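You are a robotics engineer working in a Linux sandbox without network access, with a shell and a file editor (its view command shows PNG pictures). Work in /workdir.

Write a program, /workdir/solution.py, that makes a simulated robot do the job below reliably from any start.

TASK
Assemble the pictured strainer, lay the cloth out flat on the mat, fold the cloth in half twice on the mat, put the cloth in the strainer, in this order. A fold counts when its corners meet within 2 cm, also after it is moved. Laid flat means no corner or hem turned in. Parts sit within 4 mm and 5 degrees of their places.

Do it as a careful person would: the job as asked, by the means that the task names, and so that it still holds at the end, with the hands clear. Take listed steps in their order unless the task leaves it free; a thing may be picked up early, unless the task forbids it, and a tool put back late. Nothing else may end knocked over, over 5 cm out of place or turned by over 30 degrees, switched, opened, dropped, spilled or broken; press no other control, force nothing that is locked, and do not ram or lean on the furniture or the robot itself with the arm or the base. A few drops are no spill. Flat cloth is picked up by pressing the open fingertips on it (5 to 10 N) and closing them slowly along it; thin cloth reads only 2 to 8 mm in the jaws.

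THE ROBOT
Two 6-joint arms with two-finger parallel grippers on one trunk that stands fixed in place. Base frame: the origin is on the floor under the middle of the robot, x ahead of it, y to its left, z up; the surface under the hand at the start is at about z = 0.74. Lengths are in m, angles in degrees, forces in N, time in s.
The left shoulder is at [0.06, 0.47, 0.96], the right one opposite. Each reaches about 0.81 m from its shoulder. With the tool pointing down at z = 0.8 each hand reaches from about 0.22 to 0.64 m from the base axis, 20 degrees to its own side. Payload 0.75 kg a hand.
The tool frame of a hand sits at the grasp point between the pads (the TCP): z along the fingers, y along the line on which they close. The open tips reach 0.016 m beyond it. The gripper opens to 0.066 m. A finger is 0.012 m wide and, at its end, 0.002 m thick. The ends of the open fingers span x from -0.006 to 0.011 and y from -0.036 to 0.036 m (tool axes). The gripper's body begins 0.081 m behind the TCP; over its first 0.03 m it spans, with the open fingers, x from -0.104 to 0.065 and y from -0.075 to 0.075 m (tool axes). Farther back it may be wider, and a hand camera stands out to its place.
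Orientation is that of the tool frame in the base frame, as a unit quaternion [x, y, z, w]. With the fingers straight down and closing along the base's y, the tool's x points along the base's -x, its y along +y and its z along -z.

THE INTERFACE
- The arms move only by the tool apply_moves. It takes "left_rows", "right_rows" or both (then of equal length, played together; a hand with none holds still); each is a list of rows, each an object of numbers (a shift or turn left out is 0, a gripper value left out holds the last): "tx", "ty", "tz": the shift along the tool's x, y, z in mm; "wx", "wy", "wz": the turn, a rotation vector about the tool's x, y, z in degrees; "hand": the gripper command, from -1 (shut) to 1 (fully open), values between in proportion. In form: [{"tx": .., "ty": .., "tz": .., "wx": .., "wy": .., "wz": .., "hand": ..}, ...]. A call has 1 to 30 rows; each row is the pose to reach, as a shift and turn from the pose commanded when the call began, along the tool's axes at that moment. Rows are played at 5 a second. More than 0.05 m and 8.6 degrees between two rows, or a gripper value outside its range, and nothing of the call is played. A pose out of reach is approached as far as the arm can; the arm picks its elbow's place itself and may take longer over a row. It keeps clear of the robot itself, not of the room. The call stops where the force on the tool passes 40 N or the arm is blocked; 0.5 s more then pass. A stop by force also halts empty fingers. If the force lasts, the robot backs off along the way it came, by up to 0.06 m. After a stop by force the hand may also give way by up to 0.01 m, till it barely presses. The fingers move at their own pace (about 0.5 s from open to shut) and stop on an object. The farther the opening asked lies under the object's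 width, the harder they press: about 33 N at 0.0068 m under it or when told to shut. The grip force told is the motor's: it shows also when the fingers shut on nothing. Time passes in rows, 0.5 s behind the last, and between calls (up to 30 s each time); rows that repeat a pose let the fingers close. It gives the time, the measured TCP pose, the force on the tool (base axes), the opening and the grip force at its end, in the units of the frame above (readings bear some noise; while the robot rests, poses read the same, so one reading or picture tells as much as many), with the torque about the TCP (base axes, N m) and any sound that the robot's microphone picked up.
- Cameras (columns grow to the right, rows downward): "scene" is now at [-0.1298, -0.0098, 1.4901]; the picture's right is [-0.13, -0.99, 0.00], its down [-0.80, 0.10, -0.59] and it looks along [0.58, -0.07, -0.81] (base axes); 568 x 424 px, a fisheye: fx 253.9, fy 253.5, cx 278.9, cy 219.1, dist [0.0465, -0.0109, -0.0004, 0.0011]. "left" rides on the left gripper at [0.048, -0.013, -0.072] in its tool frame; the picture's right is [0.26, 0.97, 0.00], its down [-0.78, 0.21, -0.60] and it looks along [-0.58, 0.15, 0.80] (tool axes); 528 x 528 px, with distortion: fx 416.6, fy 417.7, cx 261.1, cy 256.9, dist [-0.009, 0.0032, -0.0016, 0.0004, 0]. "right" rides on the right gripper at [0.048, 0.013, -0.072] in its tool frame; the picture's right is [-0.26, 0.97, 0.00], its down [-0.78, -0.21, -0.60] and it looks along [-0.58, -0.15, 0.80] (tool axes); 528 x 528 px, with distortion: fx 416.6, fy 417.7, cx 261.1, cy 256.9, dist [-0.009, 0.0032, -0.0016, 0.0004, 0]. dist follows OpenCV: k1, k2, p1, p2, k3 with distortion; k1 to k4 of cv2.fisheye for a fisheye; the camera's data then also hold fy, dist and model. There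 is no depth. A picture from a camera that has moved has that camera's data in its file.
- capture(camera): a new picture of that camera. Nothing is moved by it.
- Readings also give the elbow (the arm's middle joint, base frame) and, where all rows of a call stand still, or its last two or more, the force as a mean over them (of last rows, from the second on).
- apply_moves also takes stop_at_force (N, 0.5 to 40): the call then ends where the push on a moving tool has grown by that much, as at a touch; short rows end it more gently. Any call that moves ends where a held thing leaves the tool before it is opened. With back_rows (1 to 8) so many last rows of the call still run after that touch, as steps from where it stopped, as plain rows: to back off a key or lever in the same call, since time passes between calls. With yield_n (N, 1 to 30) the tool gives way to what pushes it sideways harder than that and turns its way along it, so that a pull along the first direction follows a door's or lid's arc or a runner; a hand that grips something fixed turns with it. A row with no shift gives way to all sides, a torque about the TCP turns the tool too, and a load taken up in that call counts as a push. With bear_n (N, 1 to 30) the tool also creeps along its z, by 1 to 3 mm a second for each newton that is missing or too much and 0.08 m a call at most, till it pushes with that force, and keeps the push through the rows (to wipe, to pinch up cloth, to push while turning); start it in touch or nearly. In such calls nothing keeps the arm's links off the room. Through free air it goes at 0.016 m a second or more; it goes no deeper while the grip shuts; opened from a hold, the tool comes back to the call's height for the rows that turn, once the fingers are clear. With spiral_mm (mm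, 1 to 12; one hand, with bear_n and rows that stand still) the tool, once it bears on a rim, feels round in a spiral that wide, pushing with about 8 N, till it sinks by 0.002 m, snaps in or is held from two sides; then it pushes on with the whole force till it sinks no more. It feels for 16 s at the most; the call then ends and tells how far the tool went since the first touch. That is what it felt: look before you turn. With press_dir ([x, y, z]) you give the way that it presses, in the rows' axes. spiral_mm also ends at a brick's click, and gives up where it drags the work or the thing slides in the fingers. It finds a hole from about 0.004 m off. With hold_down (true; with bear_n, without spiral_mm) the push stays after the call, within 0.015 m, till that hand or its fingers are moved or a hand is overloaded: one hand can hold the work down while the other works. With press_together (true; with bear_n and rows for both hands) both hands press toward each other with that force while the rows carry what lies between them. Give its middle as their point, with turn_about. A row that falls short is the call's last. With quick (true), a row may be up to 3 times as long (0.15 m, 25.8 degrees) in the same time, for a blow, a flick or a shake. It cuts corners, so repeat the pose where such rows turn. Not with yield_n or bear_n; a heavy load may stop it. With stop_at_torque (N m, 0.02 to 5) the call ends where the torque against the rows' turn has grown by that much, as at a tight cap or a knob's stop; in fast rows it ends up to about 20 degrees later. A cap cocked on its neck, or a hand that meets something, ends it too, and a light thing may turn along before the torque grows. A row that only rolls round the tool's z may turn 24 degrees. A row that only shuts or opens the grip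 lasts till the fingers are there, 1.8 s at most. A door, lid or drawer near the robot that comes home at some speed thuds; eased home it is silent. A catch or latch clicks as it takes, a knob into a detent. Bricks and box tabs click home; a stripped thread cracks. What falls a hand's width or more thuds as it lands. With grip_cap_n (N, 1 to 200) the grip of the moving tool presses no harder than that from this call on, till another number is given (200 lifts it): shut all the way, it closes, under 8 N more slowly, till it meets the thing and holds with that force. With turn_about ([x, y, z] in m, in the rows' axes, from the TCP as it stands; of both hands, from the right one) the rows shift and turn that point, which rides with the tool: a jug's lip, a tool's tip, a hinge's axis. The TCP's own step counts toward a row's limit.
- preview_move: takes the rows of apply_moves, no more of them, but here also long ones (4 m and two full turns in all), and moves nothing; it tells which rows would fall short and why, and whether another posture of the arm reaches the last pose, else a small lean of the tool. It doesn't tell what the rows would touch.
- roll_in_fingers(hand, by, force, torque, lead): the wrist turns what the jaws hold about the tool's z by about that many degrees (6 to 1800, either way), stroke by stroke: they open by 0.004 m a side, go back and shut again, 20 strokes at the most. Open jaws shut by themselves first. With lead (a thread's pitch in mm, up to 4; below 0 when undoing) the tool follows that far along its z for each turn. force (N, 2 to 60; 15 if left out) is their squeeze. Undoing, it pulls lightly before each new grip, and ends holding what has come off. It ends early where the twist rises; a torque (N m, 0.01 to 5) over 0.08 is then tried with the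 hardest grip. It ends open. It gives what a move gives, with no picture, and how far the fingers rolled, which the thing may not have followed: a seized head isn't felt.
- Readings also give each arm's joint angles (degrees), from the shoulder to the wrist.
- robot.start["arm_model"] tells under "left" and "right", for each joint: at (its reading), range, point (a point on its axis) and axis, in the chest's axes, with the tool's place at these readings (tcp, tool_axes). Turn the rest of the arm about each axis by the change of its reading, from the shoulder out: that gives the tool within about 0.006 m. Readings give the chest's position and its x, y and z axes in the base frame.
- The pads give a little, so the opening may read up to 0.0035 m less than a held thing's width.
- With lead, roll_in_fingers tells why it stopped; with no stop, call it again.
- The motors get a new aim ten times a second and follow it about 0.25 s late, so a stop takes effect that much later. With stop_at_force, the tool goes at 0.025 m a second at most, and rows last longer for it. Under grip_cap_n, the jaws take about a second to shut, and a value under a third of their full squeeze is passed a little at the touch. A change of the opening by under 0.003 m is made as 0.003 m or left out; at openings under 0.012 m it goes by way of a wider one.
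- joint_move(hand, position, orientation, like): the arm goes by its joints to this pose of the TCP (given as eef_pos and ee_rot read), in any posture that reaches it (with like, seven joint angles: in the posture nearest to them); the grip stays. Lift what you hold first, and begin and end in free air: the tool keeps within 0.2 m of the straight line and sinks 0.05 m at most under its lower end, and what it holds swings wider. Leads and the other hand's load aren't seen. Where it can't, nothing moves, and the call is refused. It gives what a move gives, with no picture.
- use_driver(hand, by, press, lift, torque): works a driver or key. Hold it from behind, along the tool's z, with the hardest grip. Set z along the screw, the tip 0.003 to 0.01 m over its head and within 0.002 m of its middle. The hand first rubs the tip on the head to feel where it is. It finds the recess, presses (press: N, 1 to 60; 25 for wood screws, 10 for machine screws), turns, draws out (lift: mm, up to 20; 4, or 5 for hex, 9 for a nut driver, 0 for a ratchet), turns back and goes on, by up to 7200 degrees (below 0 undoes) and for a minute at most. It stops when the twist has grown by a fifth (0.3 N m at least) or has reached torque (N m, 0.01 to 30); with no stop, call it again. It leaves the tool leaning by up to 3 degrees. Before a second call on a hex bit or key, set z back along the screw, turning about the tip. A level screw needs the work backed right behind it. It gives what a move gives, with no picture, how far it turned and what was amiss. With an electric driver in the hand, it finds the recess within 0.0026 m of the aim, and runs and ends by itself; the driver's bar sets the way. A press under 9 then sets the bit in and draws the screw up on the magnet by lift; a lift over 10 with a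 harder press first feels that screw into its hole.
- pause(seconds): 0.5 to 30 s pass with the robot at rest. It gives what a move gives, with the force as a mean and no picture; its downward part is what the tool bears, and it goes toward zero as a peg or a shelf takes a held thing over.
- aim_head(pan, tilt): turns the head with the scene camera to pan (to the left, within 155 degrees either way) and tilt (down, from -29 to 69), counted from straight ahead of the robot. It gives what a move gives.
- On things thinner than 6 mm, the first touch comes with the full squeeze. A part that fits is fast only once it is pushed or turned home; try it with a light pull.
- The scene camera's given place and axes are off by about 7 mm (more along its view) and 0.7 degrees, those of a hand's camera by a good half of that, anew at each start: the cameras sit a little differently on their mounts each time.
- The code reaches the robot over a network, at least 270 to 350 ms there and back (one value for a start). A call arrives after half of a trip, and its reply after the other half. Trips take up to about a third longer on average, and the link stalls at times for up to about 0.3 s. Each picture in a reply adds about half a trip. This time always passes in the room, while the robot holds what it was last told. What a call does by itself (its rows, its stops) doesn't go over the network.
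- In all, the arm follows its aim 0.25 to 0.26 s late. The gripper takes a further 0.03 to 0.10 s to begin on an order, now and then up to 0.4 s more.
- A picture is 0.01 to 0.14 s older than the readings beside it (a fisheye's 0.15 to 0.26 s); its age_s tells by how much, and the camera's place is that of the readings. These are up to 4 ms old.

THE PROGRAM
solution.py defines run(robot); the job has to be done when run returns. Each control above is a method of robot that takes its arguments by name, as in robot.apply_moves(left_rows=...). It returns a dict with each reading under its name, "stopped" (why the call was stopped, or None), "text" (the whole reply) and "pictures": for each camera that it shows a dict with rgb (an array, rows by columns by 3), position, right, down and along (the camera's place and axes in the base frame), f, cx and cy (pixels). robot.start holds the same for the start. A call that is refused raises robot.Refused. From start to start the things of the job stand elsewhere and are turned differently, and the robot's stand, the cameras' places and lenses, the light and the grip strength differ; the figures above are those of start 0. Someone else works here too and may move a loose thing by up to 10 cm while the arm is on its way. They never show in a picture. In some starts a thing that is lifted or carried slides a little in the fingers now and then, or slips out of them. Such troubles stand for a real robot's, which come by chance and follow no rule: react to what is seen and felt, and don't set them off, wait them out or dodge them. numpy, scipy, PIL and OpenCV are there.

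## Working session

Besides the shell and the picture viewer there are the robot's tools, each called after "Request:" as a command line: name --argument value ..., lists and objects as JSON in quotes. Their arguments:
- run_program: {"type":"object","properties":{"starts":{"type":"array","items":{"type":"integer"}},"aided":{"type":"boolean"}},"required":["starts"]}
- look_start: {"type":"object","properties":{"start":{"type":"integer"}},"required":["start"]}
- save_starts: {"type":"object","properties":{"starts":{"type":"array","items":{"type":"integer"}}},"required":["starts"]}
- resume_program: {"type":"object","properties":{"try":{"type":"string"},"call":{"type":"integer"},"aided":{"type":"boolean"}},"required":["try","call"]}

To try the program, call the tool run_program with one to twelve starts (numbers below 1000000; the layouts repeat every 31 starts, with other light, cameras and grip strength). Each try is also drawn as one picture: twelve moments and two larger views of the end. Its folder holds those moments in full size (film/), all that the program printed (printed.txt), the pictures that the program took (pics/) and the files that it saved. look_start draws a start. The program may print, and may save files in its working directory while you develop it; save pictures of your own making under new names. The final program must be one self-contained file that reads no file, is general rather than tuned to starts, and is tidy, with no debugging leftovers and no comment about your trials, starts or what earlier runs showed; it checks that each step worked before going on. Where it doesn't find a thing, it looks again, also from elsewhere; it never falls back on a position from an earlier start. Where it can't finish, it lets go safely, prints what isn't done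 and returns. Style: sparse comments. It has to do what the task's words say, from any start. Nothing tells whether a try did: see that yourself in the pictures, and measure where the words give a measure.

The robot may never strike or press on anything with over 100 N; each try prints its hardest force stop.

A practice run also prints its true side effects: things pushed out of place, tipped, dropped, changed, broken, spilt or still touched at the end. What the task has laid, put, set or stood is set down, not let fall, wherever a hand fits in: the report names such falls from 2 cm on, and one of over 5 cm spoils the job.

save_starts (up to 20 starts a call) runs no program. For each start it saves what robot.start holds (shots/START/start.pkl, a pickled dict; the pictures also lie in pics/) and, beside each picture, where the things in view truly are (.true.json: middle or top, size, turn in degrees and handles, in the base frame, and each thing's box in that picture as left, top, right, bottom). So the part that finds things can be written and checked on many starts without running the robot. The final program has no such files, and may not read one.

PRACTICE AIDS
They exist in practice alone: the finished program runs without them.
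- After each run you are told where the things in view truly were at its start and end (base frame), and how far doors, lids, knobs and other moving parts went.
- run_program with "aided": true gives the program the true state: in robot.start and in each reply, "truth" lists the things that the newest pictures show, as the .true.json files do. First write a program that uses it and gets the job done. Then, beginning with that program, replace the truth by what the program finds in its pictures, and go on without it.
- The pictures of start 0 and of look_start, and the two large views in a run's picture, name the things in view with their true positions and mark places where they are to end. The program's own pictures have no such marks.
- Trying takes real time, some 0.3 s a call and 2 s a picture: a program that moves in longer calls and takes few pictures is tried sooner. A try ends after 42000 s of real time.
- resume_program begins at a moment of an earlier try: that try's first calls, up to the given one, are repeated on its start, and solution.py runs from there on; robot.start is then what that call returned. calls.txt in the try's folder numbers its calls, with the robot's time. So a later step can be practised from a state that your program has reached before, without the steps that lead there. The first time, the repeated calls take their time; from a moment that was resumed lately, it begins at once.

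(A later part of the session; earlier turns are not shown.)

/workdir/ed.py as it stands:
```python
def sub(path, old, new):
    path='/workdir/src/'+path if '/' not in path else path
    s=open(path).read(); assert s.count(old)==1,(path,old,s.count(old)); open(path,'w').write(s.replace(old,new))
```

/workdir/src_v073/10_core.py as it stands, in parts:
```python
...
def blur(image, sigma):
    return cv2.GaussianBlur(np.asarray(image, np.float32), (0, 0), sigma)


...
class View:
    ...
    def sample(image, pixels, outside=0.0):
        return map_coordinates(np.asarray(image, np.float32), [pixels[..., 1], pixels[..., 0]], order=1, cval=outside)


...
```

```bash
cd /workdir && grep -n "^class View" -A105 src/10_core.py; grep -n "^def least_squares" -A16 src/1*.py
```

```text
125:class View:
126-    """One picture with its lens, its pose T and colour features."""
127-
128-    def __init__(self, picture, balance, hidden=None):
129-        self.raw = np.asarray(picture['rgb'])[..., :3]
130-        axes = np.array([picture['right'], picture['down'], picture['along']]).T
131-        self.given = self.T = pose(picture['position'], orthonormal(axes))
132-        self.f = np.array([picture['f'], picture.get('fy', picture['f'])])
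133-        self.c = np.array([picture['cx'], picture['cy']])
134-        self.dist = np.array(picture['dist'], float)
135-        self.fisheye = picture['model'] == 'fisheye'
136-        self.hidden = np.zeros(self.raw.shape[:2], bool) if hidden is None else hidden
137-        self.develop(balance)
138-
139-    def develop(self, balance):
140-        self.rgb = self.raw.astype(np.float32) * np.float32(balance)
141-        logs = np.log(blur(self.rgb, 0.5 if self.fisheye else 0.8) + 4)
142-        self.red = logs[..., 0] - logs[..., 1]
143-        self.blue = logs[..., 2] - logs[..., 1]
144-        self.light = logs[..., 1]
145-        self.dark = self.raw.max(2) < 55
146-        self.clipped = np.clip((blur(np.float32(self.raw[..., 0]), 0.8) - 240) / 12, 0, 1)
147-
148-    @property
149-    def eye(self):
150-        return self.T[:3, 3]
151-
152-    def project(self, points):
153-        X = (np.asarray(points, float) - self.eye) @ self.T[:3, :3]
154-        d = self.dist
155-        if self.fisheye:
156-            r = np.hypot(X[..., 0], X[..., 1]) + 1e-12
157-            t = np.arctan2(r, X[..., 2])
158-            gain = t * np.polyval([d[3], d[2], d[1], d[0], 1], t * t) / r
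159-            return X[..., :2] * gain[..., None] * self.f + self.c
160-        z = np.maximum(X[..., 2], 1e-3)
161-        x, y = X[..., 0] / z, X[..., 1] / z
162-        r2 = np.minimum(x * x + y * y, 2)
163-        k = np.polyval([d[4], d[1], d[0], 1], r2)
164-        u = x * k + 2 * d[2] * x * y + d[3] * (r2 + 2 * x * x)
165-        v = y * k + 2 * d[3] * x * y + d[2] * (r2 + 2 * y * y)
166-        return np.stack([u, v], -1) * self.f + self.c
167-
168-    def own_rays(self, pixels):
169-        K = np.array([[self.f[0], 0, self.c[0]], [0, self.f[1], self.c[1]], [0, 0, 1]])
170-        undistort = cv2.fisheye.undistortPoints if self.fisheye else cv2.undistortPoints
171-        flat = undistort(np.asarray(pixels, float).reshape(-1, 1, 2), K, self.dist).reshape(-1, 2)
172-        return np.c_[flat, np.ones(len(flat))]
173-
174-    def land(self, own_rays, z):
175-        rays = own_rays @ self.T[:3, :3].T
176-        return self.eye + rays * ((z - self.eye[2]) / rays[:, 2])[:, None]
177-
178-    @staticmethod
179-    def sample(image, pixels, outside=0.0):
180-        return map_coordinates(np.asarray(image, np.float32), [pixels[..., 1], pixels[..., 0]], order=1, cval=outside)
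181-
182-
183-class Plan:
184-    """A level grid onto which pictures are mapped; rows run along x, columns along y."""
185-
186-    def __init__(self, centre, half_x, half_y, step):
187-        self.step = step
188-        self.origin = np.array([centre[0] - half_x, centre[1] - half_y])
189-        self.z = centre[2]
190-        self.shape = (int(round(2 * half_x / step)) + 1, int(round(2 * half_y / step)) + 1)
191-        self.points = self.place(np.stack(np.indices(self.shape), -1))
192-
193-    def place(self, cells):
194-        xy = self.origin + np.asarray(cells) * self.step
195-        return np.concatenate([xy, np.full(xy.shape[:-1] + (1,), self.z)], -1)
196-
197-    def cell(self, points):
198-        return (np.asarray(points)[..., :2] - self.origin) / self.step
199-
200-    def map(self, view, *images):
201-        """The images on the grid, and last where the view sees it."""
202-        uv = view.project(self.points).astype(np.float32)
203-        maps = [cv2.remap(np.asarray(i, np.float32), uv, None, cv2.INTER_LINEAR) for i in images + (~view.hidden,)]
204-        return maps[:-1] + [maps[-1] > 0.99]
205-
206-    def read(self, image, points):
207-        return View.sample(image, self.cell(points)[..., ::-1])
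208-
209-    def box(self, mask):
210-        """Middle, side lengths and heading of the smallest rectangle round the mask."""
211-        centre, size, angle = cv2.minAreaRect(np.argwhere(mask).astype(np.float32))
212-        return self.place(centre), np.array(size) * self.step, angle
213-
src/10_core.py:103:def least_squares(residuals, x, scale=1.0, steps=5):
src/10_core.py-104-    """Gauss-Newton with Cauchy weights; x is in units of its prior spread about zero."""
src/10_core.py-105-    x = np.array(x, float)
src/10_core.py-106-    for _ in range(steps):
src/10_core.py-107-        r = residuals(x)
src/10_core.py-108-        J = np.stack([(residuals(x + 1e-3 * e) - r) / 1e-3 for e in np.eye(len(x))], 1)
src/10_core.py-109-        w = 1 / (1 + (r / scale) ** 2)
src/10_core.py-110-        x -= np.linalg.solve(J.T @ (J * w[:, None]) + np.eye(len(x)), J.T @ (w * r) + x)
src/10_core.py-111-    return x
src/10_core.py-112-
src/10_core.py-113-
src/10_core.py-114-def disc(radius):
src/10_core.py-115-    size = 2 * int(round(radius)) + 1
src/10_core.py-116-    return cv2.getStructuringElement(cv2.MORPH_ELLIPSE, (size, size))
src/10_core.py-117-
src/10_core.py-118-
src/10_core.py-119-def blur(image, sigma):
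```

```bash
cd /workdir && grep -n "rgb" src/*.py | head -30 && sed -n 1,175p src/10_core.py
```

```text
src/10_core.py:129:        self.raw = np.asarray(picture['rgb'])[..., :3]
src/15_shapes.py:67:        colour = np.stack([view.sample(view.rgb[..., c], window) for c in range(3)], -1)
src/30_calibration.py:35:    colours = np.concatenate([rgb[seen] for rgb, seen in (plan.map(view, view.raw) for view in views)])
src/85_dbg.py:84:            DBG['calls'].append((name, k, {a: (b if a != 'pictures' else {c: {x: y for x, y in p.items() if x != 'rgb'} for c, p in b.items()}) for a, b in r.items()}))
src/85_dbg.py:120:            rgb, seen = s.plan.map(v, v.raw)
src/85_dbg.py:121:            im = np.ascontiguousarray(np.uint8(np.clip(rgb * seen[..., None], 0, 255))[..., ::-1])
"""Assemble the strainer, lay the cloth flat, fold it twice and put it in the strainer."""
import collections
import contextlib
import functools
import itertools

import cv2
import numpy as np
from scipy.ndimage import map_coordinates, maximum_filter1d, uniform_filter1d
from scipy.spatial.transform import Rotation

TABLE = 0.74
MAT_TOP = TABLE + 0.004
UP = np.array([0.0, 0.0, 1.0])


class Failed(Exception):
    """A step that could not be completed."""


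# ---------------------------------------------------------------- geometry

def unit(v):
    v = np.asarray(v, float)
    return v / np.maximum(np.linalg.norm(v, axis=-1, keepdims=True), 1e-12)


def norm(v):
    return np.linalg.norm(v, axis=-1)


def turn(rotvec):
    return cv2.Rodrigues(np.asarray(rotvec, float))[0]


def rotvec(R):
    return Rotation.from_matrix(R).as_rotvec()


def spin(degrees):
    return turn(UP * np.radians(degrees))


def heading(v):
    return np.degrees(np.arctan2(v[1], v[0]))


def toward(degrees):
    return spin(degrees)[:, 0]


def wrap(degrees, period=360):
    return (degrees + period / 2) % period - period / 2


def at(p, z):
    return np.array([p[0], p[1], z], float)


def pose(p, R=np.eye(3)):
    T = np.eye(4)
    T[:3, :3], T[:3, 3] = R, p
    return T


def apply(T, points):
    return np.asarray(points, float) @ T[:3, :3].T + T[:3, 3]


def inverse(T):
    return pose(-T[:3, :3].T @ T[:3, 3], T[:3, :3].T)


def shifted(T, v):
    return pose(T[:3, 3] + v, T[:3, :3])


def backed(T, distance):
    return shifted(T, -T[:3, 2] * distance)


def nudged(T, x):
    """T shifted by x[:3] and turned about its own origin by x[3:], in base axes."""
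    return pose(T[:3, 3] + x[:3], turn(x[3:]) @ T[:3, :3])


def difference(A, B):
    """The nudge that takes B to A."""
    return np.r_[A[:3, 3] - B[:3, 3], rotvec(A[:3, :3] @ B[:3, :3].T)]


def orthonormal(M):
    U, _, V = np.linalg.svd(np.asarray(M, float))
    return U @ V


def tool_down(yaw, lean=0.0, lean_heading=None):
    """Fingers down, the hand camera looking along yaw; the tips then swung by lean toward lean_heading."""
    axis = np.cross(toward(yaw if lean_heading is None else lean_heading), UP)
    return turn(axis * np.radians(lean)) @ spin(yaw) @ np.diag([-1.0, 1.0, -1.0])


def least_squares(residuals, x, scale=1.0, steps=5):
    """Gauss-Newton with Cauchy weights; x is in units of its prior spread about zero."""
    x = np.array(x, float)
    for _ in range(steps):
        r = residuals(x)
        J = np.stack([(residuals(x + 1e-3 * e) - r) / 1e-3 for e in np.eye(len(x))], 1)
        w = 1 / (1 + (r / scale) ** 2)
        x -= np.linalg.solve(J.T @ (J * w[:, None]) + np.eye(len(x)), J.T @ (w * r) + x)
    return x


def disc(radius):
    size = 2 * int(round(radius)) + 1
    return cv2.getStructuringElement(cv2.MORPH_ELLIPSE, (size, size))


def blur(image, sigma):
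    return cv2.GaussianBlur(np.asarray(image, np.float32), (0, 0), sigma)


# ---------------------------------------------------------------- pictures

class View:
    """One picture with its lens, its pose T and colour features."""

    def __init__(self, picture, balance, hidden=None):
        self.raw = np.asarray(picture['rgb'])[..., :3]
        axes = np.array([picture['right'], picture['down'], picture['along']]).T
        self.given = self.T = pose(picture['position'], orthonormal(axes))
        self.f = np.array([picture['f'], picture.get('fy', picture['f'])])
        self.c = np.array([picture['cx'], picture['cy']])
        self.dist = np.array(picture['dist'], float)
        self.fisheye = picture['model'] == 'fisheye'
        self.hidden = np.zeros(self.raw.shape[:2], bool) if hidden is None else hidden
        self.develop(balance)

    def develop(self, balance):
        red, self.light, blue = cv2.split(np.log(blur(self.raw * np.float32(balance), 0.5 if self.fisheye else 0.8) + 4))
        self.red, self.blue = red - self.light, blue - self.light
        self.dark = self.raw.max(2) < 55
        self.clipped = np.clip((blur(np.float32(self.raw[..., 0]), 0.8) - 240) / 12, 0, 1)

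    @property
    def eye(self):
        return self.T[:3, 3]

    def project(self, points):
        X = (np.asarray(points, float) - self.eye) @ self.T[:3, :3]
        d = self.dist
        if self.fisheye:
            r = np.hypot(X[..., 0], X[..., 1]) + 1e-12
            t = np.arctan2(r, X[..., 2])
            gain = t * np.polyval([d[3], d[2], d[1], d[0], 1], t * t) / r
            return X[..., :2] * gain[..., None] * self.f + self.c
        z = np.maximum(X[..., 2], 1e-3)
        x, y = X[..., 0] / z, X[..., 1] / z
        r2 = np.minimum(x * x + y * y, 2)
        k = np.polyval([d[4], d[1], d[0], 1], r2)
        u = x * k + 2 * d[2] * x * y + d[3] * (r2 + 2 * x * x)
        v = y * k + 2 * d[3] * x * y + d[2] * (r2 + 2 * y * y)
        return np.stack([u, v], -1) * self.f + self.c

    def own_rays(self, pixels):
        K = np.array([[self.f[0], 0, self.c[0]], [0, self.f[1], self.c[1]], [0, 0, 1]])
        undistort = cv2.fisheye.undistortPoints if self.fisheye else cv2.undistortPoints
        flat = undistort(np.asarray(pixels, float).reshape(-1, 1, 2), K, self.dist).reshape(-1, 2)
        return np.c_[flat, np.ones(len(flat))]

    def land(self, own_rays, z):
        rays = own_rays @ self.T[:3, :3].T
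        return self.eye + rays * ((z - self.eye[2]) / rays[:, 2])[:, None]

    @staticmethod
```

```bash
cd /workdir && sed -n 40,100p src/15_shapes.py; cat /tmp/mem.py; cat dd.sh
```

```text
        for shape, S in others:
            free &= shape.depth(S, view.eye, beyond) > (99 if shape.feature is self.feature else 1)
            free &= shape.depth(S, view.eye, P - side) > 1
        pixels = view.project(P)
        normals = unit(view.project(P + 0.001 * tangents) - pixels)[:, ::-1] * [1, -1]
        normals *= np.sign(((view.project(P + side) - pixels) * normals).sum(1))[:, None]
        free &= view.sample(~view.hidden, pixels) > 0.99
        return np.flatnonzero(on)[free], pixels[free], normals[free]

    def edges(self, view, T, reach, others=(), innermost=False):
        """Where the outline is seen, up to reach (m) away: points, pixels, normals, and which sought and found run along y."""
        chosen, pixels, normals = self.outline(view, T, others)
        points, lengthwise = self.points[chosen], self.tangents[chosen, 1] > 0
        half = 1.5 if view.fisheye else 2.5
        reach = max(1.5, reach * view.f[0] / norm(T[:3, 3] - view.eye))
        k = int(2 * half)
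        steps = np.arange(-int(2 * reach) - k, int(2 * reach) + k + 1) / 2
        line = pixels[:, None] + normals[:, None] * steps[None, :, None]
        value = view.sample(self.feature(view), line)
        bad = view.sample(view.hidden | view.dark, line, 1) > 0.5
        if innermost:
            value = np.minimum.accumulate(np.where(bad, 1, value), 1)
        drop = np.where(bad[:, :-2 * k] | bad[:, 2 * k:], 0, value[:, :-2 * k] - value[:, 2 * k:])
        drop += 0.3 * (value[:, k - 1:-k - 1] - value[:, k + 1:len(steps) - k + 1]) * (drop > 0)
        best = np.argmax(drop * (1 - 0.4 * (steps[k:-k] / reach) ** 2), 1)
        index = np.arange(len(points))
        window = line[index[:, None], best[:, None] + np.arange(2 * k + 1)]
        colour = np.stack([view.sample(view.rgb[..., c], window) for c in range(3)], -1)
        contrast = colour[:, 0] - colour[:, -1]
        share = ((colour - colour[:, -1:]) * contrast[:, None]).sum(2) / ((contrast ** 2).sum(1)[:, None] + 1)
        found = window[:, 0] + normals * (np.clip(share, 0, 1).sum(1) / 2 - 0.25)[:, None]
        good = drop[index, best] > 0.45
        clear = ~bad[:, len(steps) // 2 - k] & ~bad[:, len(steps) // 2 + k]
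        return points[good], found[good], normals[good], lengthwise[clear | good], lengthwise[good]

    def distance(self, T, points):
        own = apply(inverse(T), points)[:, None]
        return norm(np.maximum(np.maximum(self.boxes[:, 0] - own, own - self.boxes[:, 1]), 0)).min()


def fit(shapes, views, T, spread, reaches=(0.012, 0.006, 0.003, 0.002), others=()):
    """The pose near T that matches the views, and the share of the outline that agrees with it both ways."""
    spread, x = np.asarray(spread, float), np.zeros(6)
    pairs = list(itertools.product(shapes, views))

    def residuals(x):
        S = nudged(T, x * spread)
        return np.concatenate([misfit(view, S, edges) for (_, view), edges in zip(pairs, seen)]) / 1.5

    for reach in reaches:
        seen = [shape.edges(view, nudged(T, x * spread), reach, others) for shape, view in pairs]
        x = least_squares(residuals, x, max(0.5, reach * 250), 3)
    sought, found = (np.concatenate([edges[k] for edges in seen]) for k in (3, 4))
    found = found[np.abs(residuals(x)) < 1]
    agree = min((found == way).sum() / max(6, (sought == way).sum()) for way in (False, True))
    dbg_fit(pairs, nudged(T, x * spread), seen, agree)  # DBG
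    return nudged(T, x * spread), agree


def search(plan, image, bands, angles):
    """Best score and angle in each cell for a pattern of bands (weight, from and to |x|, from and to |y|; mm)."""
import sys,resource,os
sys.path.insert(0,'/workdir'); import replay
m=replay.module(); print('import',rss(),sh())
f=replay.Fake(sys.argv[1]); print('log',rss())
old=m.dbg_view; peak=[0]
def v(view):
    old(view); p=resource.getrusage(0).ru_maxrss//1024
    if p>peak[0]+10 or view.index%10==0: peak[0]=p; print(view.index,rss(),p,flush=True)
m.dbg_view=v
try: m.run(f)
except BaseException as e: print(e)
print(resource.getrusage(0).ru_maxrss//1024)
python3 build.py src/90_main.py && (timeout 570 python3 dry8.py -0.05 0 "$@" > /tmp/d1.txt 2>&1 & DBGLOG=/tmp/dbg2.txt timeout 570 python3 dry8.py 0.05 0.1 "$@" > /tmp/d2.txt 2>&1; wait; cat /tmp/d1.txt /tmp/d2.txt | cut -c1-170)
```

```bash
cd /workdir && sed -n 175,240p src/10_core.py; grep -n "develop\|balance" src/*.py; diff <(sed -n 120,150p src_v073/10_core.py) <(sed -n 120,150p src/10_core.py)
```

```text
    @staticmethod
    def sample(image, pixels, outside=0.0):
        return map_coordinates(np.asarray(image, np.float32), [pixels[..., 1], pixels[..., 0]], order=1, cval=outside)


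class Plan:
    """A level grid onto which pictures are mapped; rows run along x, columns along y."""

    def __init__(self, centre, half_x, half_y, step):
        self.step = step
        self.origin = np.array([centre[0] - half_x, centre[1] - half_y])
        self.z = centre[2]
        self.shape = (int(round(2 * half_x / step)) + 1, int(round(2 * half_y / step)) + 1)
        self.points = self.place(np.stack(np.indices(self.shape), -1))

    def place(self, cells):
        xy = self.origin + np.asarray(cells) * self.step
        return np.concatenate([xy, np.full(xy.shape[:-1] + (1,), self.z)], -1)

    def cell(self, points):
        return (np.asarray(points)[..., :2] - self.origin) / self.step

    def map(self, view, *images):
        """The images on the grid, and last where the view sees it."""
        uv = view.project(self.points).astype(np.float32)
        maps = [cv2.remap(np.asarray(i, np.float32), uv, None, cv2.INTER_LINEAR) for i in images + (~view.hidden,)]
        return maps[:-1] + [maps[-1] > 0.99]

    def read(self, image, points):
        return View.sample(image, self.cell(points)[..., ::-1])

    def box(self, mask):
        """Middle, side lengths and heading of the smallest rectangle round the mask."""
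        centre, size, angle = cv2.minAreaRect(np.argwhere(mask).astype(np.float32))
        return self.place(centre), np.array(size) * self.step, angle

src/10_core.py:128:    def __init__(self, picture, balance, hidden=None):
src/10_core.py:137:        self.develop(balance)
src/10_core.py:139:    def develop(self, balance):
src/10_core.py:140:        red, self.light, blue = cv2.split(np.log(blur(self.raw * np.float32(balance), 0.5 if self.fisheye else 0.8) + 4))
src/20_arm.py:59:        self.balance = np.ones(3)
src/20_arm.py:160:        self.scene_balance = np.ones(3)
src/20_arm.py:182:            view = View(picture, self.scene_balance)
src/20_arm.py:185:            view = View(picture, arm.balance, arm.fingers)
src/30_calibration.py:33:def white_balance(views, mat):
src/30_calibration.py:78:    rig.scene_balance = white_balance([scene], mat)
src/30_calibration.py:96:        arm.balance = white_balance(own, mat)
src/30_calibration.py:99:            view.develop(arm.balance)
src/30_calibration.py:101:    scene.develop(rig.scene_balance)
src/85_dbg.py:2:# ---- debugging (development builds only)
src/85_dbg.py:155:    rig.scene_error, rig.scene_balance = st['scene']
src/85_dbg.py:164:    note('cal', mat=st['mat'], cams={a.name: (a.balance, a.fingers) for a in rig.arms} | {'scene': (rig.scene_balance, None)}, true_mat=np.array(truth('mat')[0]['top']))
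src/85_dbg.py:256:        pickle.dump((DBG['t'], dict(start=which(rig.robot), scene=(rig.scene_error, rig.scene_balance), arms={a.name: dict(a.__dict__) for a in rig.arms},
src/85_dbg.py:258:    note('cal', mat=mat, cams={a.name: (a.balance, a.fingers) for a in rig.arms} | {'scene': (rig.scene_balance, None)}, true_mat=truth('mat') and np.array(truth('mat')[0]['top']))
21,25c21,22
<         self.rgb = self.raw.astype(np.float32) * np.float32(balance)
<         logs = np.log(blur(self.rgb, 0.5 if self.fisheye else 0.8) + 4)
<         self.red = logs[..., 0] - logs[..., 1]
<         self.blue = logs[..., 2] - logs[..., 1]
<         self.light = logs[..., 1]
---
>         red, self.light, blue = cv2.split(np.log(blur(self.raw * np.float32(balance), 0.5 if self.fisheye else 0.8) + 4))
>         self.red, self.blue = red - self.light, blue - self.light
31a29,31
> 
>     def project(self, points):
>         X = (np.asarray(points, float) - self.eye) @ self.T[:3, :3]
```

```bash
cd /workdir && python3 - <<'E'
from ed import sub
sub('10_core.py',"""        red, self.light, blue = cv2.split(np.log(blur(self.raw * np.float32(balance), 0.5""","""        self.balance = np.float32(balance)
        red, self.light, blue = cv2.split(np.log(blur(self.raw * self.balance, 0.5""")
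sub('15_shapes.py',"view.sample(view.rgb[..., c], window) for c in range(3)], -1)","view.sample(view.raw[..., c], window) for c in range(3)], -1) * view.balance")
E
python3 build.py src/90_main.py && time python3 /tmp/mem.py runs/074_start263 | tr '\n' ';'
```

```text
import 84 43;log 95;1 104 108;2 112 124;6 133 138;8 144 149;10 164 175;14 185 190;16 196 201;18 110 281;20 116 281;22 111 374;30 111 374;40 111 374;50 112 374;60 192 374;70 228 374;80 246 374;374;
real	1m7.185s
user	1m0.188s
sys	0m8.627s
```

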